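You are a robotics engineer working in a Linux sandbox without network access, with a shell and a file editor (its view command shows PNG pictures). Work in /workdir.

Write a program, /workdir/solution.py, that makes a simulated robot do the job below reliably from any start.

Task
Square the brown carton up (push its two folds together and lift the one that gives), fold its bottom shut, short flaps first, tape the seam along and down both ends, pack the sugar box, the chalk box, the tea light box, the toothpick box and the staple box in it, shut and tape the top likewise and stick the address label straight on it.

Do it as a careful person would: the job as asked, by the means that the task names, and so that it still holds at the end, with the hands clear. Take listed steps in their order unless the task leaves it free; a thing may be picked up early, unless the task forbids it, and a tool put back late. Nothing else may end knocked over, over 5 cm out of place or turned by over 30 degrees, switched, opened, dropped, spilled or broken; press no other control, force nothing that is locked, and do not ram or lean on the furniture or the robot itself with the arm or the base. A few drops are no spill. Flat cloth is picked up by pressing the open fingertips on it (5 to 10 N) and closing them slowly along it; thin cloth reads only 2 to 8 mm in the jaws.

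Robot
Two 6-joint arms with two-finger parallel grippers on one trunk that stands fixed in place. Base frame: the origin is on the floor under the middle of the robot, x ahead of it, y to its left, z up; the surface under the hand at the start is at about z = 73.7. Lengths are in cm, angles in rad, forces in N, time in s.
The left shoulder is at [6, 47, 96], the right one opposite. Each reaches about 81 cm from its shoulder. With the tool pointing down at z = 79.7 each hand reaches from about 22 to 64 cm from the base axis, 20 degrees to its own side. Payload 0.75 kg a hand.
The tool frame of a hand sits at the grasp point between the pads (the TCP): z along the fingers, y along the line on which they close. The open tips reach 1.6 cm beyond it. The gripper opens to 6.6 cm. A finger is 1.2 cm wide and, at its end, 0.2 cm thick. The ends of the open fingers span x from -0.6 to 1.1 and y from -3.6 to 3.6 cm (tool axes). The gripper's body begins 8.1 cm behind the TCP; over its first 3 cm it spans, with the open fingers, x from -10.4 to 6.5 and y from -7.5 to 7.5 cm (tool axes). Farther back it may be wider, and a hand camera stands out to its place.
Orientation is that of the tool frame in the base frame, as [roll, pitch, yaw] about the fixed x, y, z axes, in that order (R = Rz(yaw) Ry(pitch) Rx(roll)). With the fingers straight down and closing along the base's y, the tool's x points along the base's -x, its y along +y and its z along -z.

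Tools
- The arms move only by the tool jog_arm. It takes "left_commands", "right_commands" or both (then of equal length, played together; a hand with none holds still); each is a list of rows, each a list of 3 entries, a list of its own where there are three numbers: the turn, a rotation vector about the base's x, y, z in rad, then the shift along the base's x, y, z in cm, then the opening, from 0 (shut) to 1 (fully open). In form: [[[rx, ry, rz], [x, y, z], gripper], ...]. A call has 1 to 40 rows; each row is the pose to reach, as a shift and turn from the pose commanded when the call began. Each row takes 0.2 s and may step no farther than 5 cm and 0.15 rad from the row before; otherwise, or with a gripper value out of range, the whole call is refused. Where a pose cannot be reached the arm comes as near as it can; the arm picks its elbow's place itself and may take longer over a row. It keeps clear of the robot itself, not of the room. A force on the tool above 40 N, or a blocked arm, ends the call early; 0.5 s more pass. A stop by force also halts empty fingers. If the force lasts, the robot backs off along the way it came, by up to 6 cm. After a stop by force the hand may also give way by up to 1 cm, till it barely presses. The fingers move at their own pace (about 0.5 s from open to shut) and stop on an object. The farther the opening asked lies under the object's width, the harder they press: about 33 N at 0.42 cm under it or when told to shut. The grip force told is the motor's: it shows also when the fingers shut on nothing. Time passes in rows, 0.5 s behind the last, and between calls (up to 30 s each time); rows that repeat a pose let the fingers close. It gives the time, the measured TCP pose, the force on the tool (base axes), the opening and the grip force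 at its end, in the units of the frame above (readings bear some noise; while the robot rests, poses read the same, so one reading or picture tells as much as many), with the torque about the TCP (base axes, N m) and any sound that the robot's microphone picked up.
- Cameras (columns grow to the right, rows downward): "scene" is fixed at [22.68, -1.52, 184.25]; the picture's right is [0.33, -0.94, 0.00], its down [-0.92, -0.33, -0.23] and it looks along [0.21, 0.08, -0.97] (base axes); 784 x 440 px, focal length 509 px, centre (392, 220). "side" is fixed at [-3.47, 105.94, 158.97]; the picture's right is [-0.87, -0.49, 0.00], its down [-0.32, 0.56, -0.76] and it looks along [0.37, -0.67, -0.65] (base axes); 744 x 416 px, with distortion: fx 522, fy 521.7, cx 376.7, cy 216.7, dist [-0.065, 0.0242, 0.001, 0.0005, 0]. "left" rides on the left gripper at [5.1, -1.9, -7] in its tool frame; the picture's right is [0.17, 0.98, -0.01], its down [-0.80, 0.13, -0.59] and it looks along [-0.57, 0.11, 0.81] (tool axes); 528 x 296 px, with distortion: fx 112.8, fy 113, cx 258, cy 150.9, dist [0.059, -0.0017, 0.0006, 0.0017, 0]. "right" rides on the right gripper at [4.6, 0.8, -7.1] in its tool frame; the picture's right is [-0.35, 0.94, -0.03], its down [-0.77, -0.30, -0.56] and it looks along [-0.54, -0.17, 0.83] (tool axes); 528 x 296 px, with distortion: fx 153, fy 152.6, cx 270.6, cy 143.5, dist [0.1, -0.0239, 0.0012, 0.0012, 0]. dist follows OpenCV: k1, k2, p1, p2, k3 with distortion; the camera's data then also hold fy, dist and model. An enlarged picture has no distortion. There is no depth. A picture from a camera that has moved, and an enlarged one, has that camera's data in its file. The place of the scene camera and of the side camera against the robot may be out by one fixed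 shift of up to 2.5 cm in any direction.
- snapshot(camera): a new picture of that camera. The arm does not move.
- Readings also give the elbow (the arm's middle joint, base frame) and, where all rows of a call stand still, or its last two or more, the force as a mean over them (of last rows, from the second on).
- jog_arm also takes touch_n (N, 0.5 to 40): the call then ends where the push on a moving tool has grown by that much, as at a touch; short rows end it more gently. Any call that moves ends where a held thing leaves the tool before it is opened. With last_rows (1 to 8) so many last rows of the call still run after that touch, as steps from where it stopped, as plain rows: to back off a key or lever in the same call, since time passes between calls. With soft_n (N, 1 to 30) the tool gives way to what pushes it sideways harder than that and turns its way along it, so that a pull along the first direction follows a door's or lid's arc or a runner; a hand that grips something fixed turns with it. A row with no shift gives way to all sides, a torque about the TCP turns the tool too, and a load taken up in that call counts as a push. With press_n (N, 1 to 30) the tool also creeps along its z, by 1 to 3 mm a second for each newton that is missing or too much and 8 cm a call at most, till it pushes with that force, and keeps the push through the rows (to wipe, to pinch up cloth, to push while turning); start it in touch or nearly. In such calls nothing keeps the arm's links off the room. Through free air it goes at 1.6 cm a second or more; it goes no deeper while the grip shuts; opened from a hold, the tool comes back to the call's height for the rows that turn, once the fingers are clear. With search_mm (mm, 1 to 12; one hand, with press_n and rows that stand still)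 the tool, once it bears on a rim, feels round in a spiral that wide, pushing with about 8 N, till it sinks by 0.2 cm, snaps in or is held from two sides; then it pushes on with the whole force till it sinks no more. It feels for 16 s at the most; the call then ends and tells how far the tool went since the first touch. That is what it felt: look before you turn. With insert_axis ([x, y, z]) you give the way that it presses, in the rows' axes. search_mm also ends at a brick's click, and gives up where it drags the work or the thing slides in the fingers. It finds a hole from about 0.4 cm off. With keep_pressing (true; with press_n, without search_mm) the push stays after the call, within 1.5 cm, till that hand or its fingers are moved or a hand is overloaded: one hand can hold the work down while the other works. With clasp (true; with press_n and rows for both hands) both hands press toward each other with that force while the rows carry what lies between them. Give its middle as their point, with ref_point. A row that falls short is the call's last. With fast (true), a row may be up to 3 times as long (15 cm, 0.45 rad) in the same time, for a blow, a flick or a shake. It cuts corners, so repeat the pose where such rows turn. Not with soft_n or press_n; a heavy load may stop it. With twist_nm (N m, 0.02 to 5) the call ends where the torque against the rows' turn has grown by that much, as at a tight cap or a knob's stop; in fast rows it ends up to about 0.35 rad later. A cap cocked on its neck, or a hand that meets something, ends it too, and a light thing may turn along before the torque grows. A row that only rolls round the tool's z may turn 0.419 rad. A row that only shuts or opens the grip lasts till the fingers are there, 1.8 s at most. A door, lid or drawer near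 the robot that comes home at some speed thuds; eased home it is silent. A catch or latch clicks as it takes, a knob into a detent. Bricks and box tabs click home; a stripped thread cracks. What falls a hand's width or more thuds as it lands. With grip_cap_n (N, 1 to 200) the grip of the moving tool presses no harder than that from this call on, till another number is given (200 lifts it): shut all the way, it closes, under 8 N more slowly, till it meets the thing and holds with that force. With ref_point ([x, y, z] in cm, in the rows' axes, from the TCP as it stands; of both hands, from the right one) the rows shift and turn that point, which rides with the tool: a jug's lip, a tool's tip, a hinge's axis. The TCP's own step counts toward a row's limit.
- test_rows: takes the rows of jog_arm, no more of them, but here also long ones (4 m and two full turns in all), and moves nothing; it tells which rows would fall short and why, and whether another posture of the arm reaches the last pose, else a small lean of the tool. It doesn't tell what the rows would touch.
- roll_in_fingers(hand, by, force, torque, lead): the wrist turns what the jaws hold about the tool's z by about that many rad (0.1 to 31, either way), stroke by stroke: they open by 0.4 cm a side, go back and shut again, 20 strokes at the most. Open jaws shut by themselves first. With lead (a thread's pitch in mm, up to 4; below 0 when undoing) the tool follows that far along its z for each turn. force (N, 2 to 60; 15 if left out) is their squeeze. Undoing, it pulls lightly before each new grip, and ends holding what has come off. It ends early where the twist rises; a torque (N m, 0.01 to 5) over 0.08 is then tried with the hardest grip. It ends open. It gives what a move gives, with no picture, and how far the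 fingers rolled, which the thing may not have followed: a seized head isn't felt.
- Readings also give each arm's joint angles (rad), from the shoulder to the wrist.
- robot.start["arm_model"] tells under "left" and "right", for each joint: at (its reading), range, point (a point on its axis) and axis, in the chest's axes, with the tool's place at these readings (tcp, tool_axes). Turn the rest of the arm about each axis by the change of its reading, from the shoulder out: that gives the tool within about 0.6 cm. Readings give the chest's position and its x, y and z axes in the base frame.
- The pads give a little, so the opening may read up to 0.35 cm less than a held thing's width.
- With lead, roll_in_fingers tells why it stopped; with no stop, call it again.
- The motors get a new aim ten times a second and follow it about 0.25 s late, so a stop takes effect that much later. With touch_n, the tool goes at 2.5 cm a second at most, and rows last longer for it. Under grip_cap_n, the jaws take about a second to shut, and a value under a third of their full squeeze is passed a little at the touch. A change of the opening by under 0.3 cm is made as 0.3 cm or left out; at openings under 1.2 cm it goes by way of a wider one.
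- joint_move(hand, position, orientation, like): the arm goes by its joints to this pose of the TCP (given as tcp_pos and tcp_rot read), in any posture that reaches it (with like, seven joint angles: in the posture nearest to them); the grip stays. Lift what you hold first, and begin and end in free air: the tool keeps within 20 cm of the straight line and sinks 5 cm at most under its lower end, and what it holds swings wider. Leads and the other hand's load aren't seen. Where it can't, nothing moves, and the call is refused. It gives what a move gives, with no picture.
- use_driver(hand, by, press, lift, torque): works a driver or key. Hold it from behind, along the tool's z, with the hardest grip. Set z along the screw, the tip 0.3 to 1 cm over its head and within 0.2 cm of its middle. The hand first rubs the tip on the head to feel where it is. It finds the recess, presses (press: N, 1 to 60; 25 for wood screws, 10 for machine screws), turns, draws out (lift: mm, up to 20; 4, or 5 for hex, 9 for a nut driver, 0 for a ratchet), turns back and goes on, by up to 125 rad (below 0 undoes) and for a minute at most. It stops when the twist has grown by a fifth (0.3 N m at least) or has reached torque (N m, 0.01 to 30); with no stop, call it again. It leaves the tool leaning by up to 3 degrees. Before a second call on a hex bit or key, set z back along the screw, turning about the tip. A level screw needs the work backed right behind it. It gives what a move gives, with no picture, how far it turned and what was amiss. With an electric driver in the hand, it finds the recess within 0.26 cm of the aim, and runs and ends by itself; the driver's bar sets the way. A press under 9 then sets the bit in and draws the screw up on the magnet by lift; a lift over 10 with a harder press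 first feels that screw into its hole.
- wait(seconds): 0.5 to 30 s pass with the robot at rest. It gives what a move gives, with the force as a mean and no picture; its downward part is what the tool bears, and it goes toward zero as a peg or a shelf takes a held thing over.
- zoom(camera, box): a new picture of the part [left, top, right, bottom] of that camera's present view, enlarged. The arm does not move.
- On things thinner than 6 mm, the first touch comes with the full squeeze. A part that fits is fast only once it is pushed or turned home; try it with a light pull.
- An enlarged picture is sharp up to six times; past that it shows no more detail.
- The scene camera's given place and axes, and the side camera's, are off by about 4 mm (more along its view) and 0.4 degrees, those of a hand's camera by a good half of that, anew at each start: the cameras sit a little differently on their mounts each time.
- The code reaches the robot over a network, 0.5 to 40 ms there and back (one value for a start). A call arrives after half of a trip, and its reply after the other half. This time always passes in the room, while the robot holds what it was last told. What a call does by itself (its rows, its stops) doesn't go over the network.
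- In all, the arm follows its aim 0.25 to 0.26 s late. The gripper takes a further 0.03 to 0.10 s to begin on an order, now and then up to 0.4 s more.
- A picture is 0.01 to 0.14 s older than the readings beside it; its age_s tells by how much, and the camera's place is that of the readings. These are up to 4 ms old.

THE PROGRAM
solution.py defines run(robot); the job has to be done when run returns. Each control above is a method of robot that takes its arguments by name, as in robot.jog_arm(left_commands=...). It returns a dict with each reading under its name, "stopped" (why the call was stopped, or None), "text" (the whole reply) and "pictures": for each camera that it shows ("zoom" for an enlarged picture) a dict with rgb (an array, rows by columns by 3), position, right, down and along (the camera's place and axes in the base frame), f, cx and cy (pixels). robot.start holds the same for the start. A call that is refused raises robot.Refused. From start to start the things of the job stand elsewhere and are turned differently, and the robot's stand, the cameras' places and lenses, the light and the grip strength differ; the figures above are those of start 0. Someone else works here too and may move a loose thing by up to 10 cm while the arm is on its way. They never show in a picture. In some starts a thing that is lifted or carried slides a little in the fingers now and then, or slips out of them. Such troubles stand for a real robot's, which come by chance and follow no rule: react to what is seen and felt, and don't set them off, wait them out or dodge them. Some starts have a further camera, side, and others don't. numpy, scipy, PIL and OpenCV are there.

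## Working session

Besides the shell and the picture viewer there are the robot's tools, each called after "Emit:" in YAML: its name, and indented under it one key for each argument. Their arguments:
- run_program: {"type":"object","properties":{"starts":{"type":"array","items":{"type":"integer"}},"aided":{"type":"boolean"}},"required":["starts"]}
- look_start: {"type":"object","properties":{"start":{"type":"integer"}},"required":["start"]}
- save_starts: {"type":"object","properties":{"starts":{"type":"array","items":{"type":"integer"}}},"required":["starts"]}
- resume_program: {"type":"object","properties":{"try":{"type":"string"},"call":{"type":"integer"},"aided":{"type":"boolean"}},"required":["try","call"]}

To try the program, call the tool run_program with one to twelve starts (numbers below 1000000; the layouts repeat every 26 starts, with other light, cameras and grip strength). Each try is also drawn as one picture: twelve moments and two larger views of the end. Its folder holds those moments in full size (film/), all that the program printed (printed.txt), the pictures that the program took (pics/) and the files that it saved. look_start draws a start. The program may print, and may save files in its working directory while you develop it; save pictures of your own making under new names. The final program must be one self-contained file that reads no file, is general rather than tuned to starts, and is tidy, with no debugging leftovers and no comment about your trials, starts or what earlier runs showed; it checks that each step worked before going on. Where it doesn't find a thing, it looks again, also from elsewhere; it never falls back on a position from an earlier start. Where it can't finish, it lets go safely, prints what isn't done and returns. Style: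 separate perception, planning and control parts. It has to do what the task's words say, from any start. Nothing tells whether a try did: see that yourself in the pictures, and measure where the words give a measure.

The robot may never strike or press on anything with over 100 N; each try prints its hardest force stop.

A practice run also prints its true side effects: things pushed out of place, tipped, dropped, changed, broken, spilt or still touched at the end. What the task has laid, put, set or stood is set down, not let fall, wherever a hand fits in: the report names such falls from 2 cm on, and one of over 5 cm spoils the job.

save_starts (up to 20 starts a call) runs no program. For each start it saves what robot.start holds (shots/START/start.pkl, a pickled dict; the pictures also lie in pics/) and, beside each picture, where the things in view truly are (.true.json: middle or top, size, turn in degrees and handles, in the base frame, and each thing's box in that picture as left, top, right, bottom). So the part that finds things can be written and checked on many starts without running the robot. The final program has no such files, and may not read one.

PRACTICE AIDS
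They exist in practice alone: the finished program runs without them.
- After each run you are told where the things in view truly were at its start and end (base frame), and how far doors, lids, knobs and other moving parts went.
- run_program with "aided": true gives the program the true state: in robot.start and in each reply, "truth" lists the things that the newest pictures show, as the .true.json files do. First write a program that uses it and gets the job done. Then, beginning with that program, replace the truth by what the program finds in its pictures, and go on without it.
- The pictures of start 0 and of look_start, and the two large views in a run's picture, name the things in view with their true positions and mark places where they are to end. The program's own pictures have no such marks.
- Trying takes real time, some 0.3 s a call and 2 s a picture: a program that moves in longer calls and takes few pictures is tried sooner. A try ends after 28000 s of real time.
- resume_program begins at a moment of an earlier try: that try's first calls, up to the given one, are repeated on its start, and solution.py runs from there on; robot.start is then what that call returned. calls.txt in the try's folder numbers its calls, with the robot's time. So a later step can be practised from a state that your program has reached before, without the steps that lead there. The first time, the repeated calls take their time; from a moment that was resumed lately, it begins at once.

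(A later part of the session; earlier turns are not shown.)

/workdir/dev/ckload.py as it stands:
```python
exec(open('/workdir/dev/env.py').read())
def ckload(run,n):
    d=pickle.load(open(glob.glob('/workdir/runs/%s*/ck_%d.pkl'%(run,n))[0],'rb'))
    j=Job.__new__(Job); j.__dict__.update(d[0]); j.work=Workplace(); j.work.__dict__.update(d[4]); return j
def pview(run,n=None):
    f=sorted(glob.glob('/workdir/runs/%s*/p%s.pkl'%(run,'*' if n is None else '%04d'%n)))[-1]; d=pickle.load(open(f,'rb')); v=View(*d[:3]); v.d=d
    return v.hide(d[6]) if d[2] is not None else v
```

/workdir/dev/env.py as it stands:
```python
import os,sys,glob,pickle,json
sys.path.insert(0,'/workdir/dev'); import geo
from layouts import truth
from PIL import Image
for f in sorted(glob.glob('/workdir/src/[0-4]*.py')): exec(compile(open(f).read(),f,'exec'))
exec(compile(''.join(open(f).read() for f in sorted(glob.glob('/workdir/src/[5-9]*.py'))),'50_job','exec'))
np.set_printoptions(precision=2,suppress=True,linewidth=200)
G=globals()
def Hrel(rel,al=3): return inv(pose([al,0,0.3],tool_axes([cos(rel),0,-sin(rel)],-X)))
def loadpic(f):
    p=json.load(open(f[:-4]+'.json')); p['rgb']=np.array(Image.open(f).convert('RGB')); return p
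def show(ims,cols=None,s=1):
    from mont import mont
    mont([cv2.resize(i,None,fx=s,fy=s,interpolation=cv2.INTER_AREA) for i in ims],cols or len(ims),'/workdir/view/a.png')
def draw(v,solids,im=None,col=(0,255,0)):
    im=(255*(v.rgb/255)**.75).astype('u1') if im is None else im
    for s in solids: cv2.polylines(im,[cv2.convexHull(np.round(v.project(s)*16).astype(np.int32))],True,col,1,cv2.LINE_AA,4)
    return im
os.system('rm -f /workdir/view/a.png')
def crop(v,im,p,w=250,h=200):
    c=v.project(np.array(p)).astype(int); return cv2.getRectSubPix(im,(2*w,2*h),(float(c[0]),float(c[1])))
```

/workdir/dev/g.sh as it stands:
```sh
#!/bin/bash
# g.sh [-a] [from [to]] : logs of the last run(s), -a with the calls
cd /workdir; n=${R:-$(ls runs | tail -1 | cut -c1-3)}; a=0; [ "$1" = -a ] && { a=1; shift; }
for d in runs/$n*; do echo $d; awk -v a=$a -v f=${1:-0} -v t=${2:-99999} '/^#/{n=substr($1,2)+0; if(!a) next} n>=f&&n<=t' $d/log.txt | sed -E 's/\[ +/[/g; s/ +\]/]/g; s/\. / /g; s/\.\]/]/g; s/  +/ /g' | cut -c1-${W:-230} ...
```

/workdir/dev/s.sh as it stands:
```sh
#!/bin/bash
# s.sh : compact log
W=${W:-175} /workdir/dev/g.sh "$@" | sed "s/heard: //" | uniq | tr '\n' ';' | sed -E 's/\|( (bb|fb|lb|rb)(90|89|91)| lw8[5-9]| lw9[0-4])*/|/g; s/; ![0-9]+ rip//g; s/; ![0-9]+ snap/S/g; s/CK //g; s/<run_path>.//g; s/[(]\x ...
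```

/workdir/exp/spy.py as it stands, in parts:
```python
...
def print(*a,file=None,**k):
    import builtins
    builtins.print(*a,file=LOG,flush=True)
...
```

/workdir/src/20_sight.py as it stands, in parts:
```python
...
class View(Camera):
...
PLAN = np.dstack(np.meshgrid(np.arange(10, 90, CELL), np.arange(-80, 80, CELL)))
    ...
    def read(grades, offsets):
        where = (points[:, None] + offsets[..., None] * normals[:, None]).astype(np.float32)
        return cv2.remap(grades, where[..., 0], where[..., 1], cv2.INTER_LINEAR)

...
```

Emit:
run_program:
  starts: [41,38,92,49,59,36,48,131,110,86]
  aided: true

```text
start 41: the program ran to its end; ended at 1074 s after 459 calls; force stops 0; side effects: tape gun is still touched; picture: runs/138_start41/film.png
truly, at the start (base frame, cm): brown carton middle [43.0, 25.5, 74.0], turned -85.0 degrees; sugar box middle [26.9, 59.3, 75.6], turned -95.0 degrees; brown carton inside top [38.6, 25.1, 81.7], turned -85.0 degrees; chalk box middle [51.5, 45.1, 74.9], turned -98.0 degrees; tea light box middle [28.4, 46.0, 75.5], turned -94.0 degrees; toothpick box middle [37.6, 54.4, 75.5], turned -74.0 degrees; staple box middle [24.7, 34.6, 75.1], turned 108.0 degrees; address label middle [44.2, -26.7, 81.3], turned -90.0 degrees; brown carton back bottom flap middle [35.5, 9.8, 74.9], turned to 0.0 degrees (shut 90.0, open 0.0); brown carton back wall middle [44.3, 10.6, 74.9], turned to 178.0 degrees (shut 90.0, open 0.0); brown carton left bottom flap middle [34.3, 27.8, 74.7], turned to 0.0 degrees (shut 90.0, open 0.0); brown carton left wall middle [42.8, 28.5, 74.7], turned to 2.0 degrees (shut 90.0, open 0.0); brown carton front bottom flap middle [34.2, 24.7, 74.0], turned to 0.0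 degrees (shut 90.0, open 0.0); brown carton left top flap middle [51.2, 29.2, 74.7], turned to 0.0 degrees (shut 90.0, open 0.0); red tape gun middle [49.5, -9.5, 76.7], turned 9.0 degrees; brown carton back top flap middle [53.2, 11.3, 74.9], turned to 0.0 degrees (shut 90.0, open 0.0)
truly, at the end (base frame, cm): brown carton middle [39.8, -10.9, 86.4], turned -39.0 degrees; sugar box middle [26.9, 59.3, 75.6], turned -95.0 degrees; brown carton inside top [44.7, -4.8, 90.7], turned -39.0 degrees; chalk box middle [51.5, 45.1, 74.9], turned -98.0 degrees; tea light box middle [28.4, 46.0, 75.5], turned -94.0 degrees; toothpick box middle [37.6, 54.4, 75.5], turned -74.0 degrees; staple box middle [24.7, 34.6, 75.1], turned 108.0 degrees; address label middle [44.2, -26.7, 81.3], turned -90.0 degrees; red tape gun middle [47.8, -8.0, 109.0], turned -51.0 degrees; brown carton left bottom flap middle [39.4, -0.7, 90.9], turned to 90.0 degrees (shut 90.0, open 0.0); brown carton left wall middle [36.5, 1.7, 86.3], turned to 88.2 degrees (shut 90.0, open 0.0); brown carton front bottom flap middle [42.3, -7.8, 91.4], turned to 90.3 degrees (shut 90.0, open 0.0); brown carton back bottom flap middle [47.5, -2.1, 91.2], turned to 90.1 degrees (shut 90.0, open 0.0); brown carton back wall middle [49.8, 0.8, 86.1], turned to 91.8 degrees (shut 90.0, open 0.0); brown carton right bottom flap middle [50.3, -9.1, 90.9], turned to 90.0 degrees (shut 90.0, open 0.0); brown carton left top flap middle [36.3, 1.6, 77.8], turned to -1.1 degrees (shut 90.0, open 0.0)
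truly, parts that move: brown carton back bottom flap turns from 90 (shut) to 0 (open) degrees: 0 at the start, -1.5 to 90.4 on the way, 90.1 at the end; brown carton back wall turns from 90 (shut) to 0 (open) degrees: 178 at the start, 45 to 178 on the way, 91.8 at the end; brown carton left bottom flap turns from 90 (shut) to 0 (open) degrees: 0 at the start, -14.9 to 126.9 on the way, 90 at the end; brown carton left wall turns from 90 (shut) to 0 (open) degrees: 2 at the start, 2 to 135 on the way, 88.2 at the end; brown carton front bottom flap turns from 90 (shut) to 0 (open) degrees: 0 at the start, 0 to 90.3 on the way, 90.3 at the end; brown carton left top flap turns from 90 (shut) to 0 (open) degrees: 0 at the start, -1.9 to 2.3 on the way, -1.1 at the end; brown carton back top flap turns from 90 (shut) to 0 (open) degrees: 0 at the start, -35 to 0 on the way, -34.8 at the end; brown carton front top flap turns from 90 (shut) to 0 (open) degrees: 0 at the start, -19.8 to 1.4 on the way, -5.6 at the end

start 38: the program ran to its end; ended at 1554 s after 712 calls; force stops 1, the hardest at 40 N; side effects: none; picture: runs/138_start38/film.png
truly, at the start (base frame, cm): brown carton middle [35.1, 17.1, 74.1], turned -79.0 degrees; sugar box middle [29.8, 56.0, 75.7], turned -147.0 degrees; brown carton inside top [30.7, 16.2, 81.7], turned -79.0 degrees; chalk box middle [54.5, 22.0, 75.0], turned 103.0 degrees; tea light box middle [43.4, 36.7, 75.6], turned -80.0 degrees; toothpick box middle [51.1, 37.8, 75.6], turned 133.0 degrees; staple box middle [42.9, 48.6, 75.2], turned 112.0 degrees; address label middle [45.9, -31.3, 81.4], turned -82.0 degrees; brown carton back bottom flap middle [29.3, 0.7, 75.0], turned to 0.0 degrees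 (shut 90.0, open 0.0); brown carton back wall middle [38.0, 2.4, 75.0], turned to 178.0 degrees (shut 90.0, open 0.0); brown carton front bottom flap middle [26.3, 15.4, 74.1], turned to 0.0 degrees (shut 90.0, open 0.0); brown carton back top flap middle [46.7, 4.1, 75.0], turned to 0.0 degrees (shut 90.0, open 0.0); brown carton left bottom flap middle [26.1, 18.4, 74.7], turned to 0.0 degrees (shut 90.0, open 0.0); brown carton left wall middle [34.5, 20.1, 74.7], turned to 2.0 degrees (shut 90.0, open 0.0); red tape gun middle [44.3, -17.6, 76.8], turned 22.0 degrees; brown carton front top flap middle [43.8, 18.8, 74.1], turned to 0.0 degrees (shut 90.0, open 0.0)
truly, at the end (base frame, cm): brown carton middle [45.7, 10.3, 79.1], turned -37.0 degrees; sugar box middle [40.4, 3.8, 76.0], turned 54.0 degrees; brown carton inside top [41.0, 4.2, 74.7], turned -37.0 degrees; chalk box middle [40.2, 3.6, 78.9], turned 54.0 degrees; tea light box middle [45.6, -0.5, 76.3], turned -130.0 degrees; toothpick box middle [33.6, 8.3, 76.3], turned 51.0 degrees; staple box middle [41.8, 5.3, 81.3], turned 54.0 degrees; address label middle [39.0, 1.6, 84.4], turned 55.0 degrees
truly, parts that move: brown carton back bottom flap turns from 90 (shut) to 0 (open) degrees: 0 at the start, -0.4 to 90.3 on the way, 90 at the end; brown carton back wall turns from 90 (shut) to 0 (open) degrees: 178 at the start, 45 to 178 on the way, 87.9 at the end; brown carton front bottom flap turns from 90 (shut) to 0 (open) degrees: 0 at the start, 0 to 90.3 on the way, 90 at the end; brown carton back top flap turns from 90 (shut) to 0 (open) degrees: 0 at the start, -97.7 to 90.3 on the way, 90.3 at the end; brown carton left bottom flap turns from 90 (shut) to 0 (open) degrees: 0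 at the start, -13.4 to 129.5 on the way, 89.7 at the end; brown carton left wall turns from 90 (shut) to 0 (open) degrees: 2 at the start, 2 to 135 on the way, 92.1 at the end; brown carton front top flap turns from 90 (shut) to 0 (open) degrees: 0 at the start, -5.1 to 90.3 on the way, 90.2 at the end; brown carton left top flap turns from 90 (shut) to 0 (open) degrees: 0 at the start, -12.1 to 127.8 on the way, 90 at the end

start 92: the program ran to its end; ended at 1346 s after 619 calls; force stops 0; side effects: none; picture: runs/138_start92/film.png
truly, at the start (base frame, cm): brown carton middle [47.9, 2.6, 75.2], turned -58.0 degrees; sugar box middle [55.8, 21.0, 76.8], turned -20.0 degrees; brown carton inside top [44.2, 0.2, 82.8], turned -58.0 degrees; chalk box middle [27.3, 41.0, 76.1], turned 150.0 degrees; tea light box middle [42.4, 19.1, 76.7], turned -67.0 degrees; toothpick box middle [36.8, 30.3, 76.7], turned -78.0 degrees; staple box middle [30.1, 19.1, 76.3], turned 77.0 degrees; address label middle [77.3, -37.2, 82.5], turned -92.0 degrees; brown carton left bottom flap middle [39.1, 0.6, 75.8], turned to 0.0 degrees (shut 90.0, open 0.0); brown carton front bottom flap middle [40.4, -2.1, 75.2], turned to 0.0 degrees (shut 90.0, open 0.0); brown carton left wall middle [46.3, 5.2, 75.8], turned to 2.0 degrees (shut 90.0, open 0.0); brown carton back bottom flap middle [48.4, -14.8, 76.1], turned to 0.0 degrees (shut 90.0, open 0.0); brown carton right bottom flap middle [50.4, -17.1, 75.4], turned to -0.0 degrees (shut 90.0, open 0.0); brown carton back wall middle [55.9, -10.0, 76.1], turned to 178.0 degrees (shut 90.0, open 0.0); brown carton right wall middle [57.6, -12.6, 75.4], turned to 2.0 degrees (shut 90.0, open 0.0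); brown carton left top flap middle [53.5, 9.7, 75.8], turned to 0.0 degrees (shut 90.0, open 0.0)
truly, at the end (base frame, cm): brown carton middle [45.2, 4.7, 80.2], turned -43.0 degrees; sugar box middle [39.0, -1.5, 77.2], turned -133.0 degrees; brown carton inside top [39.9, -1.0, 75.8], turned -43.0 degrees; chalk box middle [27.3, 41.0, 76.1], turned 150.0 degrees; tea light box middle [43.6, -5.6, 77.4], turned -133.0 degrees; toothpick box middle [33.2, 3.7, 77.4], turned -133.0 degrees; staple box middle [28.3, 22.6, 76.3], turned 132.0 degrees; address label middle [77.3, -37.2, 82.5], turned -92.0 degrees; brown carton left wall middle [32.1, 6.3, 80.2], turned to 90.0 degrees (shut 90.0, open 0.0); brown carton left top flap middle [32.0, 6.3, 88.7], turned to -0.9 degrees (shut 90.0, open 0.0); brown carton left bottom flap middle [34.9, 3.7, 75.5], turned to 89.8 degrees (shut 90.0, open 0.0); brown carton front top flap middle [45.2, 4.7, 89.1], turned to -1.4 degrees (shut 90.0, open 0.0); brown carton front bottom flap middle [42.6, 1.9, 75.2], turned to 90.1 degrees (shut 90.0, open 0.0)
truly, parts that move: brown carton left bottom flap turns from 90 (shut) to 0 (open) degrees: 0 at the start, -14.7 to 127.3 on the way, 89.8 at the end; brown carton front bottom flap turns from 90 (shut) to 0 (open) degrees: 0 at the start, 0 to 90.3 on the way, 90.1 at the end; brown carton left wall turns from 90 (shut) to 0 (open) degrees: 2 at the start, 2 to 135 on the way, 90 at the end; brown carton back bottom flap turns from 90 (shut) to 0 (open) degrees: 0 at the start, 0 to 90.3 on the way, 90.1 at the end; brown carton right bottom flap turns from 90 (shut) to 0 (open) degrees: -0 at the start, -13.7 to 129.3 on the way, 89.8 at the end; brown carton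 back wall turns from 90 (shut) to 0 (open) degrees: 178 at the start, 45 to 178 on the way, 90 at the end; brown carton right wall turns from 90 (shut) to 0 (open) degrees: 2 at the start, 2 to 135 on the way, 90 at the end; brown carton left top flap turns from 90 (shut) to 0 (open) degrees: 0 at the start, -13.3 to 0 on the way, -0.9 at the end

start 49: the program ran to its end; ended at 315 s after 168 calls; force stops 0; side effects: branch carton is still touched; picture: runs/138_start49/film.png
truly, at the start (base frame, cm): brown carton middle [44.0, 7.4, 75.0], turned -69.0 degrees; sugar box middle [55.6, 34.8, 76.6], turned 20.0 degrees; brown carton inside top [39.9, 5.9, 82.7], turned -69.0 degrees; chalk box middle [59.1, 49.5, 75.9], turned 96.0 degrees; tea light box middle [39.8, 33.7, 76.5], turned 124.0 degrees; toothpick box middle [38.2, 43.9, 76.5], turned -155.0 degrees; staple box middle [43.6, 24.2, 76.1], turned 49.0 degrees; address label middle [64.6, -41.0, 82.4], turned -41.0 degrees; brown carton front bottom flap middle [35.7, 4.3, 75.0], turned to 0.0 degrees (shut 90.0, open 0.0); brown carton left bottom flap middle [35.0, 7.3, 75.7], turned to 0.0 degrees (shut 90.0, open 0.0); brown carton back bottom flap middle [41.0, -9.7, 75.9], turned to 0.0 degrees (shut 90.0, open 0.0); brown carton left wall middle [43.0, 10.3, 75.7], turned to 2.0 degrees (shut 90.0, open 0.0); brown carton back wall middle [49.3, -6.6, 75.9], turned to 178.0 degrees (shut 90.0, open 0.0); brown carton left top flap middle [50.9, 13.2, 75.7], turned to 0.0 degrees (shut 90.0, open 0.0); brown carton front top flap middle [52.4, 10.6, 75.0], turned to 0.0 degrees (shut 90.0, open 0.0); brown carton back top flap middle [57.6, -3.5, 75.9], turned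 to 0.0 degrees (shut 90.0, open 0.0)
truly, at the end (base frame, cm): brown carton middle [24.8, -9.0, 82.1], turned -57.0 degrees; sugar box middle [55.6, 34.8, 76.6], turned 20.0 degrees; brown carton inside top [28.2, -5.2, 89.4], turned -57.0 degrees; chalk box middle [59.1, 49.5, 75.9], turned 96.0 degrees; tea light box middle [40.4, 34.5, 76.5], turned -169.0 degrees; toothpick box middle [38.2, 43.9, 76.5], turned -155.0 degrees; staple box middle [48.7, 42.6, 76.1], turned -6.0 degrees; address label middle [64.6, -41.0, 82.4], turned -41.0 degrees
truly, parts that move: brown carton front bottom flap turns from 90 (shut) to 0 (open) degrees: 0 at the start, 0 to 0.1 on the way, 0.1 at the end; brown carton left bottom flap turns from 90 (shut) to 0 (open) degrees: 0 at the start, -13.7 to 0.2 on the way, -0.7 at the end; brown carton back bottom flap turns from 90 (shut) to 0 (open) degrees: 0 at the start, -0.7 to 0 on the way, -0.7 at the end; brown carton left wall turns from 90 (shut) to 0 (open) degrees: 2 at the start, 2 to 135 on the way, 84 at the end; brown carton back wall turns from 90 (shut) to 0 (open) degrees: 178 at the start, 45 to 178 on the way, 96 at the end; brown carton left top flap turns from 90 (shut) to 0 (open) degrees: 0 at the start, 0 to 0.3 on the way, 0.3 at the end; brown carton front top flap turns from 90 (shut) to 0 (open) degrees: 0 at the start, 0 to 0 on the way, 0 at the end; brown carton back top flap turns from 90 (shut) to 0 (open) degrees: 0 at the start, 0 to 0 on the way, 0 at the end

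start 59: the program ran to its end; ended at 1693 s after 771 calls; force stops 0; side effects: none; picture: runs/138_start59/film.png
truly, at the start (base frame, cm): brown carton middle [38.9, -8.8, 75.0], turned -93.0 degrees; sugar box middle [63.4, 9.7, 76.6], turned -60.0 degrees; brown carton inside top [34.5, -8.7, 82.7], turned -93.0 degrees; chalk box middle [40.9, 35.8, 75.9], turned -121.0 degrees; tea light box middle [51.3, 32.3, 76.5], turned 3.0 degrees; toothpick box middle [57.2, 1.0, 76.5], turned 62.0 degrees; staple box middle [40.8, 12.4, 76.1], turned -178.0 degrees; address label middle [29.7, -58.0, 82.3], turned -90.0 degrees; brown carton back bottom flap middle [29.4, -23.4, 75.8], turned to 0.1 degrees (shut 90.0, open 0.0); brown carton back wall middle [38.2, -23.8, 75.9], turned to 178.0 degrees (shut 90.0, open 0.0); brown carton front bottom flap middle [30.0, -8.4, 75.0], turned to 0.0 degrees (shut 90.0, open 0.0); brown carton left bottom flap middle [30.6, -5.4, 75.7], turned to 0.0 degrees (shut 90.0, open 0.0); brown carton left wall middle [39.0, -5.8, 75.7], turned to 2.0 degrees (shut 90.0, open 0.0); brown carton back top flap middle [47.1, -24.2, 75.9], turned to 0.0 degrees (shut 90.0, open 0.0); brown carton left top flap middle [47.5, -6.2, 75.7], turned to 0.0 degrees (shut 90.0, open 0.0); brown carton front top flap middle [47.8, -9.2, 75.0], turned to 0.0 degrees (shut 90.0, open 0.0)
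truly, at the end (base frame, cm): brown carton middle [45.9, 10.2, 80.0], turned -36.0 degrees; sugar box middle [40.6, 3.8, 76.9], turned -126.0 degrees; brown carton inside top [41.3, 4.0, 75.6], turned -36.0 degrees; chalk box middle [41.1, 4.2, 79.8], turned 54.0 degrees; tea light box middle [46.0, -0.2, 77.2], turned -127.0 degrees; toothpick box middle [34.7, 8.2, 77.2], turned 54.0 degrees; staple box middle [41.5, 5.4, 82.2], turned 55.0 degrees; address label middle [39.6, 1.5, 85.3], turned 54.0 degrees; label feeder middle [30.7, -57.2, 78.5], turned -88.0 degrees
truly, parts that move: brown carton back bottom flap turns from 90 (shut) to 0 (open) degrees: 0.1 at the start, -0.1 to 90.3 on the way, 90 at the end; brown carton back wall turns from 90 (shut) to 0 (open) degrees: 178 at the start, 45 to 178 on the way, 87.7 at the end; brown carton front bottom flap turns from 90 (shut) to 0 (open) degrees: 0 at the start, -0.1 to 90.3 on the way, 90 at the end; brown carton left bottom flap turns from 90 (shut) to 0 (open) degrees: 0 at the start, -13.4 to 123.7 on the way, 89.7 at the end; brown carton left wall turns from 90 (shut) to 0 (open) degrees: 2 at the start, 2 to 135 on the way, 92.3 at the end; brown carton back top flap turns from 90 (shut) to 0 (open) degrees: 0 at the start, -95 to 90.2 on the way, 90.2 at the end; brown carton left top flap turns from 90 (shut) to 0 (open) degrees: 0 at the start, -13.8 to 122.1 on the way, 89.9 at the end; brown carton front top flap turns from 90 (shut) to 0 (open) degrees: 0 at the start, -4.5 to 90.3 on the way, 90.2 at the end

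start 36: the program ran to its end; ended at 1566 s after 722 calls; force stops 0; side effects: none; picture: runs/138_start36/film.png
truly, at the start (base frame, cm): brown carton middle [42.8, 8.5, 73.3], turned -78.0 degrees; sugar box middle [31.8, 25.1, 74.9], turned -107.0 degrees; brown carton inside top [38.4, 7.6, 81.0], turned -78.0 degrees; chalk box middle [52.9, 37.6, 74.2], turned -176.0 degrees; tea light box middle [41.7, 33.7, 74.8], turned -143.0 degrees; toothpick box middle [62.5, 31.6, 74.8], turned -102.0 degrees; staple box middle [61.5, 11.0, 74.4], turned 57.0 degrees; address label middle [42.5, -43.3, 80.7], turned -78.0 degrees; brown carton back bottom flap middle [37.2, -8.0, 74.2], turned to 0.0 degrees (shut 90.0, open 0.0); brown carton right bottom flap middle [38.2, -10.8, 73.6], turned to -0.0 degrees (shut 90.0, open 0.0); brown carton back wall middle [45.9, -6.1, 74.2], turned to 178.0 degrees (shut 90.0, open 0.0); brown carton right wall middle [46.5, -9.1, 73.6], turned to 2.0 degrees (shut 90.0, open 0.0); brown carton front bottom flap middle [34.1, 6.7, 73.3], turned to 0.0 degrees (shut 90.0, open 0.0); brown carton left bottom flap middle [33.9, 9.7, 74.0], turned to 0.0 degrees (shut 90.0, open 0.0); brown carton left wall middle [42.2, 11.5, 74.0], turned to 2.0 degrees (shut 90.0, open 0.0); brown carton back top flap middle [54.6, -4.3, 74.2], turned to 0.0 degrees (shut 90.0, open 0.0)
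truly, at the end (base frame, cm): brown carton middle [45.0, 9.9, 78.4], turned -38.0 degrees; sugar box middle [39.2, 3.6, 75.3], turned -128.0 degrees; brown carton inside top [40.2, 3.9, 73.9], turned -38.0 degrees; chalk box middle [38.9, 3.4, 78.2], turned 52.0 degrees; tea light box middle [44.4, -1.3, 75.6], turned 51.0 degrees; toothpick box middle [33.0, 7.9, 75.6], turned -127.0 degrees; staple box middle [40.5, 5.6, 80.6], turned -126.0 degrees; address label middle [38.2, 1.3, 83.6], turned 52.0 degrees
truly, parts that move: brown carton back bottom flap turns from 90 (shut) to 0 (open) degrees: 0 at the start, -0.1 to 90.3 on the way, 90 at the end; brown carton right bottom flap turns from 90 (shut) to 0 (open) degrees: -0 at the start, -14.2 to 129.2 on the way, 89.7 at the end; brown carton back wall turns from 90 (shut) to 0 (open) degrees: 178 at the start, 45 to 178 on the way, 87.8 at the end; brown carton right wall turns from 90 (shut) to 0 (open) degrees: 2 at the start, 2 to 135 on the way, 92.2 at the end; brown carton front bottom flap turns from 90 (shut) to 0 (open) degrees: 0 at the start, 0 to 90.3 on the way, 90 at the end; brown carton left bottom flap turns from 90 (shut) to 0 (open) degrees: 0 at the start, -13 to 126.8 on the way, 89.7 at the end; brown carton left wall turns from 90 (shut) to 0 (open) degrees: 2 at the start, 2 to 135 on the way, 92.2 at the end; brown carton back top flap turns from 90 (shut) to 0 (open) degrees: 0 at the start, -98.1 to 90.3 on the way, 90.3 at the end

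start 48: the program ran to its end; ended at 1538 s after 728 calls; force stops 0; side effects: none; picture: runs/138_start48/film.png
truly, at the start (base frame, cm): brown carton middle [37.1, 4.3, 73.5], turned -76.0 degrees; sugar box middle [42.3, 31.5, 75.0], turned -23.0 degrees; brown carton inside top [32.8, 3.2, 81.1], turned -76.0 degrees; chalk box middle [64.1, 15.5, 74.3], turned -27.0 degrees; tea light box middle [61.7, 30.0, 74.9], turned 170.0 degrees; toothpick box middle [49.1, 45.1, 74.9], turned 127.0 degrees; staple box middle [28.4, 32.4, 74.5], turned 71.0 degrees; address label middle [35.9, -42.1, 80.8], turned -86.0 degrees; brown carton front bottom flap middle [28.5, 2.1, 73.5], turned to 0.0 degrees (shut 90.0, open 0.0); brown carton back bottom flap middle [32.2, -12.4, 74.3], turned to 0.1 degrees (shut 90.0, open 0.0); brown carton left bottom flap middle [28.1, 5.1, 74.1], turned to 0.0 degrees (shut 90.0, open 0.0); brown carton back wall middle [40.8, -10.2, 74.3], turned to 178.0 degrees (shut 90.0, open 0.0); brown carton left wall middle [36.3, 7.3, 74.1], turned to 2.0 degrees (shut 90.0, open 0.0); brown carton left top flap middle [44.6, 9.4, 74.1], turned to 0.0 degrees (shut 90.0, open 0.0); brown carton front top flap middle [45.7, 6.6, 73.5], turned to 0.0 degrees (shut 90.0, open 0.0); brown carton back top flap middle [49.4, -8.0, 74.3], turned to 0.0 degrees (shut 90.0, open 0.0)
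truly, at the end (base frame, cm): brown carton middle [46.4, 11.4, 78.5], turned -34.0 degrees; sugar box middle [41.3, 4.9, 75.4], turned -124.0 degrees; brown carton inside top [42.1, 5.1, 74.0], turned -34.0 degrees; chalk box middle [41.1, 4.1, 78.3], turned -124.0 degrees; tea light box middle [46.2, 0.8, 75.7], turned 55.0 degrees; toothpick box middle [34.6, 9.0, 75.7], turned 53.0 degrees; staple box middle [42.5, 6.0, 80.7], turned 55.0 degrees; address label middle [40.3, 2.7, 83.7], turned 56.0 degrees
truly, parts that move: brown carton front bottom flap turns from 90 (shut) to 0 (open) degrees: 0 at the start, 0 to 90.3 on the way, 90 at the end; brown carton back bottom flap turns from 90 (shut) to 0 (open) degrees: 0.1 at the start, 0.1 to 90.3 on the way, 90 at the end; brown carton left bottom flap turns from 90 (shut) to 0 (open) degrees: 0 at the start, -15.7 to 128.4 on the way, 89.7 at the end; brown carton back wall turns from 90 (shut) to 0 (open) degrees: 178 at the start, 45 to 178 on the way, 87.8 at the end; brown carton left wall turns from 90 (shut) to 0 (open) degrees: 2 at the start, 2 to 135 on the way, 92.2 at the end; brown carton left top flap turns from 90 (shut) to 0 (open) degrees: 0 at the start, -13.8 to 126.9 on the way, 90 at the end; brown carton front top flap turns from 90 (shut) to 0 (open) degrees: 0 at the start, -5 to 90.3 on the way, 90.2 at the end; brown carton back top flap turns from 90 (shut) to 0 (open) degrees: 0 at the start, -95.3 to 90.3 on the way, 90.3 at the end

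start 131: the program ran to its end; ended at 1586 s after 719 calls; force stops 0; side effects: none; picture: runs/138_start131/film.png
truly, at the start (base frame, cm): brown carton middle [51.0, 4.7, 73.3], turned -98.0 degrees; sugar box middle [59.7, 37.8, 74.9], turned -50.0 degrees; brown carton inside top [46.6, 5.4, 80.9], turned -98.0 degrees; chalk box middle [66.9, 24.2, 74.2], turned 158.0 degrees; tea light box middle [41.1, 29.9, 74.8], turned -44.0 degrees; toothpick box middle [55.5, 28.8, 74.8], turned -165.0 degrees; staple box middle [42.6, 40.6, 74.4], turned -72.0 degrees; address label middle [42.8, -44.6, 80.6], turned -98.0 degrees; brown carton back bottom flap middle [40.1, -8.8, 74.2], turned to 0.0 degrees (shut 90.0, open 0.0); brown carton back wall middle [48.9, -10.1, 74.2], turned to 178.0 degrees (shut 90.0, open 0.0); brown carton front bottom flap middle [42.2, 6.0, 73.3], turned to 0.0 degrees (shut 90.0, open 0.0); brown carton left bottom flap middle [43.1, 8.9, 73.9], turned to 0.0 degrees (shut 90.0, open 0.0); brown carton left wall middle [51.5, 7.7, 73.9], turned to 2.0 degrees (shut 90.0, open 0.0); red tape gun middle [46.0, -30.0, 76.0], turned -14.0 degrees; brown carton back top flap middle [57.7, -11.4, 74.2], turned to 0.0 degrees (shut 90.0, open 0.0); brown carton left top flap middle [59.9, 6.5, 73.9], turned to 0.0 degrees (shut 90.0, open 0.0)
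truly, at the end (base frame, cm): brown carton middle [45.6, 10.2, 78.3], turned -38.0 degrees; sugar box middle [40.2, 3.7, 75.2], turned -127.0 degrees; brown carton inside top [40.9, 4.2, 73.9], turned -38.0 degrees; chalk box middle [40.3, 3.7, 78.1], turned 53.0 degrees; tea light box middle [45.8, -0.5, 75.5], turned -127.0 degrees; toothpick box middle [34.0, 7.9, 75.5], turned 56.0 degrees; staple box middle [41.9, 5.8, 80.5], turned -125.0 degrees; address label middle [38.9, 1.7, 83.6], turned 53.0 degrees
truly, parts that move: brown carton back bottom flap turns from 90 (shut) to 0 (open) degrees: 0 at the start, -0.1 to 90.3 on the way, 90 at the end; brown carton back wall turns from 90 (shut) to 0 (open) degrees: 178 at the start, 45 to 178 on the way, 90.3 at the end; brown carton front bottom flap turns from 90 (shut) to 0 (open) degrees: 0 at the start, 0 to 90.3 on the way, 90 at the end; brown carton left bottom flap turns from 90 (shut) to 0 (open) degrees: 0 at the start, -13.6 to 126.4 on the way, 89.7 at the end; brown carton left wall turns from 90 (shut) to 0 (open) degrees: 2 at the start, 2 to 135 on the way, 89.7 at the end; brown carton back top flap turns from 90 (shut) to 0 (open) degrees: 0 at the start, -97.5 to 90.3 on the way, 90.3 at the end; brown carton left top flap turns from 90 (shut) to 0 (open) degrees: 0 at the start, -12.5 to 124.6 on the way, 90 at the end; brown carton front top flap turns from 90 (shut) to 0 (open) degrees: 0 at the start, -4.7 to 90.3 on the way, 90.2 at the end

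start 110: the program ran to its end; ended at 1527 s after 706 calls; force stops 0; side effects: none; picture: runs/138_start110/film.png
truly, at the start (base frame, cm): brown carton middle [42.3, 1.9, 75.0], turned -91.0 degrees; sugar box middle [65.7, 18.5, 76.6], turned 86.0 degrees; brown carton inside top [37.9, 2.0, 82.7], turned -91.0 degrees; chalk box middle [45.3, 41.2, 75.9], turned 118.0 degrees; tea light box middle [56.1, 33.4, 76.5], turned -40.0 degrees; toothpick box middle [41.2, 25.9, 76.5], turned 14.0 degrees; staple box middle [51.0, 24.2, 76.1], turned 71.0 degrees; address label middle [47.7, -47.9, 82.3], turned -105.0 degrees; brown carton back bottom flap middle [33.1, -12.9, 75.9], turned to 0.0 degrees (shut 90.0, open 0.0); brown carton front bottom flap middle [33.4, 2.1, 75.0], turned to 0.0 degrees (shut 90.0, open 0.0); brown carton left bottom flap middle [33.9, 5.1, 75.6], turned to 0.0 degrees (shut 90.0, open 0.0); brown carton back wall middle [41.9, -13.1, 75.9], turned to 178.0 degrees (shut 90.0, open 0.0); brown carton left wall middle [42.4, 4.9, 75.6], turned to 2.0 degrees (shut 90.0, open 0.0); brown carton back top flap middle [50.8, -13.3, 75.9], turned to 0.0 degrees (shut 90.0, open 0.0); brown carton left top flap middle [50.9, 4.7, 75.6], turned to 0.0 degrees (shut 90.0, open 0.0); brown carton front top flap middle [51.2, 1.7, 75.0], turned to 0.0 degrees (shut 90.0, open 0.0)
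truly, at the end (base frame, cm): brown carton middle [46.0, 10.2, 80.1], turned -37.0 degrees; sugar box middle [41.0, 3.5, 77.0], turned 54.0 degrees; brown carton inside top [41.4, 4.1, 75.6], turned -37.0 degrees; chalk box middle [41.0, 3.4, 79.9], turned 54.0 degrees; tea light box middle [45.9, -0.7, 77.2], turned -129.0 degrees; toothpick box middle [34.3, 8.0, 77.2], turned -127.0 degrees; staple box middle [42.2, 4.8, 82.3], turned 55.0 degrees; address label middle [39.9, 1.5, 85.3], turned 53.0 degrees
truly, parts that move: brown carton back bottom flap turns from 90 (shut) to 0 (open) degrees: 0 at the start, -0.3 to 90.3 on the way, 90 at the end; brown carton front bottom flap turns from 90 (shut) to 0 (open) degrees: 0 at the start, 0 to 90.3 on the way, 90 at the end; brown carton left bottom flap turns from 90 (shut) to 0 (open) degrees: 0 at the start, -13.6 to 130.8 on the way, 89.7 at the end; brown carton back wall turns from 90 (shut) to 0 (open) degrees: 178 at the start, 45 to 178 on the way, 90.2 at the end; brown carton left wall turns from 90 (shut) to 0 (open) degrees: 2 at the start, 2 to 135 on the way, 89.8 at the end; brown carton back top flap turns from 90 (shut) to 0 (open) degrees: 0 at the start, -100.6 to 90.3 on the way, 90.3 at the end; brown carton left top flap turns from 90 (shut) to 0 (open) degrees: 0 at the start, -12.2 to 130.3 on the way, 90 at the end; brown carton front top flap turns from 90 (shut) to 0 (open) degrees: 0 at the start, -5 to 90.3 on the way, 90.2 at the end

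start 86: the program ran to its end; ended at 1586 s after 715 calls; force stops 0; side effects: none; picture: runs/138_start86/film.png
truly, at the start (base frame, cm): brown carton middle [41.4, 16.9, 75.2], turned -95.0 degrees; sugar box middle [42.0, 39.1, 76.8], turned 71.0 degrees; brown carton inside top [36.9, 17.3, 82.8], turned -95.0 degrees; chalk box middle [69.9, 18.6, 76.1], turned -6.0 degrees; tea light box middle [60.2, 28.2, 76.7], turned -22.0 degrees; toothpick box middle [73.2, 31.4, 76.7], turned 80.0 degrees; staple box middle [54.7, 52.5, 76.3], turned 83.0 degrees; address label middle [40.8, -36.7, 82.5], turned -79.0 degrees; brown carton back bottom flap middle [31.3, 2.7, 76.1], turned to 0.0 degrees (shut 90.0, open 0.0); brown carton back wall middle [40.2, 2.0, 76.1], turned to 178.0 degrees (shut 90.0, open 0.0); brown carton back top flap middle [49.1, 1.3, 76.1], turned to 0.0 degrees (shut 90.0, open 0.0); brown carton front bottom flap middle [32.5, 17.6, 75.2], turned to 0.0 degrees (shut 90.0, open 0.0); brown carton left bottom flap middle [33.1, 20.6, 75.8], turned to 0.0 degrees (shut 90.0, open 0.0); brown carton left wall middle [41.6, 19.9, 75.8], turned to 2.0 degrees (shut 90.0, open 0.0); brown carton front top flap middle [50.2, 16.2, 75.2], turned to 0.0 degrees (shut 90.0, open 0.0); red tape gun middle [50.5, -19.9, 77.9], turned -18.0 degrees
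truly, at the end (base frame, cm): brown carton middle [45.9, 9.5, 80.2], turned -37.0 degrees; sugar box middle [40.6, 3.0, 77.1], turned -126.0 degrees; brown carton inside top [41.3, 3.3, 75.8], turned -37.0 degrees; chalk box middle [40.3, 2.6, 80.0], turned -126.0 degrees; tea light box middle [45.6, -1.2, 77.4], turned -127.0 degrees; toothpick box middle [33.8, 7.3, 77.4], turned 51.0 degrees; staple box middle [42.1, 5.0, 82.4], turned -127.0 degrees; address label middle [39.1, 1.2, 85.5], turned 53.0 degrees
truly, parts that move: brown carton back bottom flap turns from 90 (shut) to 0 (open) degrees: 0 at the start, -1.2 to 90.3 on the way, 90 at the end; brown carton back wall turns from 90 (shut) to 0 (open) degrees: 178 at the start, 45 to 178 on the way, 87.8 at the end; brown carton back top flap turns from 90 (shut) to 0 (open) degrees: 0 at the start, -98.5 to 90.3 on the way, 90.3 at the end; brown carton front bottom flap turns from 90 (shut) to 0 (open) degrees: 0 at the start, 0 to 90.3 on the way, 90 at the end; brown carton left bottom flap turns from 90 (shut) to 0 (open) degrees: 0 at the start, -14.9 to 129.7 on the way, 89.7 at the end; brown carton left wall turns from 90 (shut) to 0 (open) degrees: 2 at the start, 2 to 135 on the way, 92.2 at the end; brown carton front top flap turns from 90 (shut) to 0 (open) degrees: 0 at the start, -4.4 to 90.3 on the way, 90.2 at the end; brown carton left top flap turns from 90 (shut) to 0 (open) degrees: 0 at the start, -13.3 to 128 on the way, 90 at the end
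```

```bash
cd /workdir && dev/s.sh | sed -E 's/ held#[^;]*;//g' | cut -c1-1100; cat dev/c.sh; sed -n 1,12p dev/w.py
```

```text
runs/138_start110;calibrate 65;w 36.0;w 35.0;square_up 120;shut_bottom 179;r-RR;-rRRR;-----RRR;rr_RS;tape_bottom 267;MOVED#375 sugar box [65.7 18.5 76.6] [58.4 20 76.6];again: the fingers came down on something at the chalk box.;fill 470;shut_top 520;r-_R;r-RRR;----RRR;r-R_S;tape_top 621;stick_label 673;return_gun 693;label [-2.6 -0 5.5] 0.0 [85.3, 85.3]
runs/138_start131;calibrate 65;w 36.1;w 34.8;square_up 124;shut_bottom 183;r-_R;---RRR;----RRR;r_RS;tape_bottom 272;MOVED#346 tea light box [41.1 29.9 74.8] [47.3 25.4 74.8];again: the tea light box is not between the fingers.;fill 476;shut_top 533;r-_R;rRRR;----RRR;r-RRS;tape_top 634;stick_label 687;return_gun 706;label [-3.2 0.2 4.9] 1.0 [83.5, 83.6]
runs/138_start36;calibrate 65;w 36.0;w 34.9; fit#122 [0.6 -5.9] -1 [2] | ; fit#124 [0.7 -5.9] -1 [2] | ;square_up 124;shut_bottom 183;r-_RS, rip;-rRRR;r-RRR;r-_RS;tape_bottom 269;MOVED#345 tea light box [41.2 34.6 74.8] [39 30 74.8];again: the fingers came down on something at the chalk box.;MOVED#450 staple box [61.5 11 74.4] [54.8 15.4 74.4];fill 480;shut_top 537;r-_R;-rRRR;r-RRR;r-RRS;tape_top 635;stick_label 687;return_gun 709;label [-3.9 -0.4 5.1] 0.0 [83.6, 83.7]
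runs/138_start38;calibrate 64;w 36.1;w 35.1;square_up 97;shut_bottom 156;r-_R;r-RRR;-rRRR;r-RRS;tape_bottom 243; !360 stopped in row 3 (left hand): the held thing left the tool; the commanded pose is now the ;again;fill 436;shut_top 486;r-____R;-r-RRR;r-RRR;rRRS; !568 right hand  (row 5: the arm can't take that pose from this posture; short by 0.4 cm and 0.017 rad) [1.43, -0.22, 1.7;tape_top 588;stick_label 642; !658 stopped in row 5 (right hand):  40 N;again;return_gun 699;label [-3.1 -0.2 5.1] 2.0 [84.3, 84.4]
runs/138_start41;calibrate 68;w 35.8;w 35.7;again: the fold did not give.;w 35.7;w 35.6;w 35.7;again: the fold did not give.;w 33.8;again: a fingertip went over its fold.;w 35.8;w 34.7;square_up 183;shut_bottom 253; fit#305 [4.2 2] 2 [-3 0 0 0 0] err 1.0 0.5 -4 | bb88 fb52 lb99 lw90 rb90;rrRR;-----___;again: the tape did not stick.S; fit#359 [-0.4 -0.2] 5 [-3 0 0 0 0] err 0.9 1.2 -4 |;r-RR;rRRR; fit#383 None | C[48.8 -13.6 86.4] -37 91; fit#385 None | bt-35 fb90 lb90 lw88 C[48.8 -13.6 86.4] -37 91;again: the carton does not stand as it should.S;r-RR;r-_RR; fit#457 None | C[39.8 -10.9 86.4] -39 91; fit#459 None | C[39.8 -10.9 86.4] -39 91;FAIL [steps tape_bottom tape persist tape_seam tape_second_half push_carton] Halt: the c
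runs/138_start48;calibrate 72;w 36.0;w 35.0; fit#131 [-0.1 -4] 1 [3] | ;square_up 131;shut_bottom 190;r-RR;-rRRR;r-RRR;r-R_S;tape_bottom 279;fill 490;shut_top 540;rr_R;-rRRR;r-RRR;r-RRS;tape_top 636;stick_label 690;return_gun 713;label [-2.9 0 4.9] 0.0 [83.7, 83.8]
runs/138_start49;calibrate 69;w 36.4;w 35.2; fit#146 [-0 -5.3] -10 [0] | ; fit#148 [-0 -5.3] -10 [1] | ;square_up 148;MOVED#154 brown carton [27.3 -0.2 86.9] [24.9 -0.6 84.7];MOVED#159 brown carton [27.9 -7 85.3] [24.8 -9 82.1]; fit#160 None | C[24.8 -9 82.1] -57 64; fit#162 None | C[24.8 -9 82.1] -57 64;again: the carton does not stand as it should.; fit#166 None | C[24.8 -9 82.1] -57 64; fit#168 None | C[24.8 -9 82.1] -57 64;FAIL [steps shut_bottom stand_up persist <lambda> ('_sc2', 2640), see_carton] Halt: the carton does
runs/138_start59;calibrate 65;MOVED#80 toothpick box [57.2 1 76.5] [51.1 5.3 76.5];MOVED#80 brown carton [38.9 -8.8 75] [36.4 -8.1 75];again: the fingers came down on something at the toothpick box.;w 36.0;w 34.9; fit#163 [0.5 -3.5] 0 [2] | ;square_up 163;shut_bottom 222;-rRR;r-RRR;-rRRR;r-RRS;tape_bottom 311;fill 505;shut_top 555; !580 stopped in row 14 (right hand): the held thing left the tool; the commanded pose is now th thud, thud;again; !597 stopped in row 14 (right hand): the held thing left the tool; the commanded pose is now th thud;again;-r_R;-r-RRR;-rRRR;r-R_S;tape_top 699;stick_label 754;return_gun 758;label [-2.7 -0.7 4.9] 0.0 [85.2, 85.3]
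runs/138_start86;calibrate 65;w 36.1;w 34.8;square_up 109;shut_bottom 168;r-RR;r-RRR;r-RRR;r-RRS;tape_bottom 256;MOVED#317 toothpick box [73.2 31.4 76.7] [65.7 32.9 76.7];fill 480;shut_top 530;r-RR;-rRRR;r-RRR;r-RR; !602 right hand  (row 2: the arm would meet the robot's body; short by 1.3 cm and 0.035 rad) [-0.78, 0.9, 1.1, -1.22, 0.5S; !610 right hand  (row 14: joint 6 at its end (1 is at the shoulder); short by 0.4 cm and 0.052 rad) [1.43, -0.22, 1.76, ;tape_top 630;stick_label 682;return_gun 701;label [-2.9 0.5 5.1] 0.0 [85.4, 85.5]
runs/138_start92;calibrate 78;again: the staple box is not where it was seen.;w 35.9;w 36.0;again: the fold did not give.;w 35.9;w 34.9; fit#305 [0.4 -5] -1 [1] | ;square_up 305;shut_bottom 364;r-RR;-rRRR;-rRRR;r-R_S;tape_bottom 449;again: the chalk box is not where it was seen.;FAIL [steps fill pack persist <lambda> fetch_box take_box] Halt: the chalk box is not wh;
#!/bin/bash
# c.sh run from to : calls, short
R=$1 W=${W:-260} /workdir/dev/g.sh -a $2 $3 | tail -n +2 | sed -E 's/( (bb|fb|lb|rb)(90|89|91))//g; s/ lw(8[6-9]|9[0-4])//; s/approached as far as the arm can: //; s/; the commanded pose is now the measured pose//; s/ \(1 is at the shoulder\)//; s/([ [])-?0\.?([] ])/\10\2/g; s/([ [-])0\./\1./g'
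import sys,glob
from PIL import Image,ImageDraw
a=dict(x.split('=') for x in sys.argv[1:] if '=' in x); H=int(a.get('h',300)); W=int(a.get('w',1200))
d=sorted(glob.glob('/workdir/runs/%s*'%a.get('r','')))[-1]
fs=[f for p in sys.argv[1:] if '=' not in p for f in sorted(glob.glob(d+'/'+p))]; x=y=0; o=Image.new('RGB',(W,3000)); mx=0
for f in fs:
    m=Image.open(f).convert('RGB'); m=m.resize((m.width*H//m.height,H),Image.LANCZOS); ImageDraw.Draw(m).text((2,2),f.split('/')[-1][:-4],fill='yellow')
    if x+m.width>W: x=0; y+=H
    o.paste(m,(x,y)); x+=m.width; mx=max(mx,x)
o.crop((0,0,mx,y+H)).save('/workdir/view/a.png')
```

```bash
cd /workdir && cat > /tmp/a.py <<'E'
exec(open('/workdir/dev/ckload.py').read())
ims=[]
for run,ck,n in (('138_start49',148,148),('138_start41',253,383),('138_start92',449,None)):
    j=ckload(run,ck); w=j.work; v=j.overview if getattr(j,'overview',None) is not None else None
    fs=sorted(glob.glob('/workdir/runs/%s*/p*.pkl'%run)); print(run,[f[-8:-4] for f in fs][-8:])
    v=pview(run,n if n else int(fs[-5][-8:-4]))
    hull=cv2.convexHull(PLAN[w.top>0][:,:2].astype('f4'))[:,0]; print(cv2.approxPolyDP(hull,1.5,True)[:,0].round().tolist())
    ims.append(draw(v,[np.c_[hull,0*hull[:,0]+w.table]]))
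show(ims)
E
python3 /tmp/a.py; grep -n -A6 "^def show\|^def draw" dev/env.py
```

```text
138_start49 ['0109', '0111', '0146', '0148', '0160', '0162', '0166', '0168']
[[90.0, -60.0], [90.0, 1.0], [87.0, 49.0], [76.0, 76.0], [23.0, 65.0], [22.0, 60.0], [51.0, -67.0]]
138_start41 ['0409', '0415', '0419', '0432', '0433', '0441', '0457', '0459']
[[90.0, -49.0], [90.0, 18.0], [80.0, 70.0], [74.0, 80.0], [36.0, 80.0], [18.0, 65.0], [19.0, 28.0], [27.0, -26.0], [44.0, -55.0]]
138_start92 ['0595', '0597', '0604', '0605', '0608', '0615', '0616', '0619']
[[78.0, -26.0], [76.0, 54.0], [72.0, 61.0], [21.0, 58.0], [19.0, 56.0], [18.0, 16.0], [45.0, -23.0]]
12:def show(ims,cols=None,s=1):
13-    from mont import mont
14-    mont([cv2.resize(i,None,fx=s,fy=s,interpolation=cv2.INTER_AREA) for i in ims],cols or len(ims),'/workdir/view/a.png')
15:def draw(v,solids,im=None,col=(0,255,0)):
16-    im=(255*(v.rgb/255)**.75).astype('u1') if im is None else im
17-    for s in solids: cv2.polylines(im,[cv2.convexHull(np.round(v.project(s)*16).astype(np.int32))],True,col,1,cv2.LINE_AA,4)
18-    return im
19-os.system('rm -f /workdir/view/a.png')
20-def crop(v,im,p,w=250,h=200):
21-    c=v.project(np.array(p)).astype(int); return cv2.getRectSubPix(im,(2*w,2*h),(float(c[0]),float(c[1])))
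```

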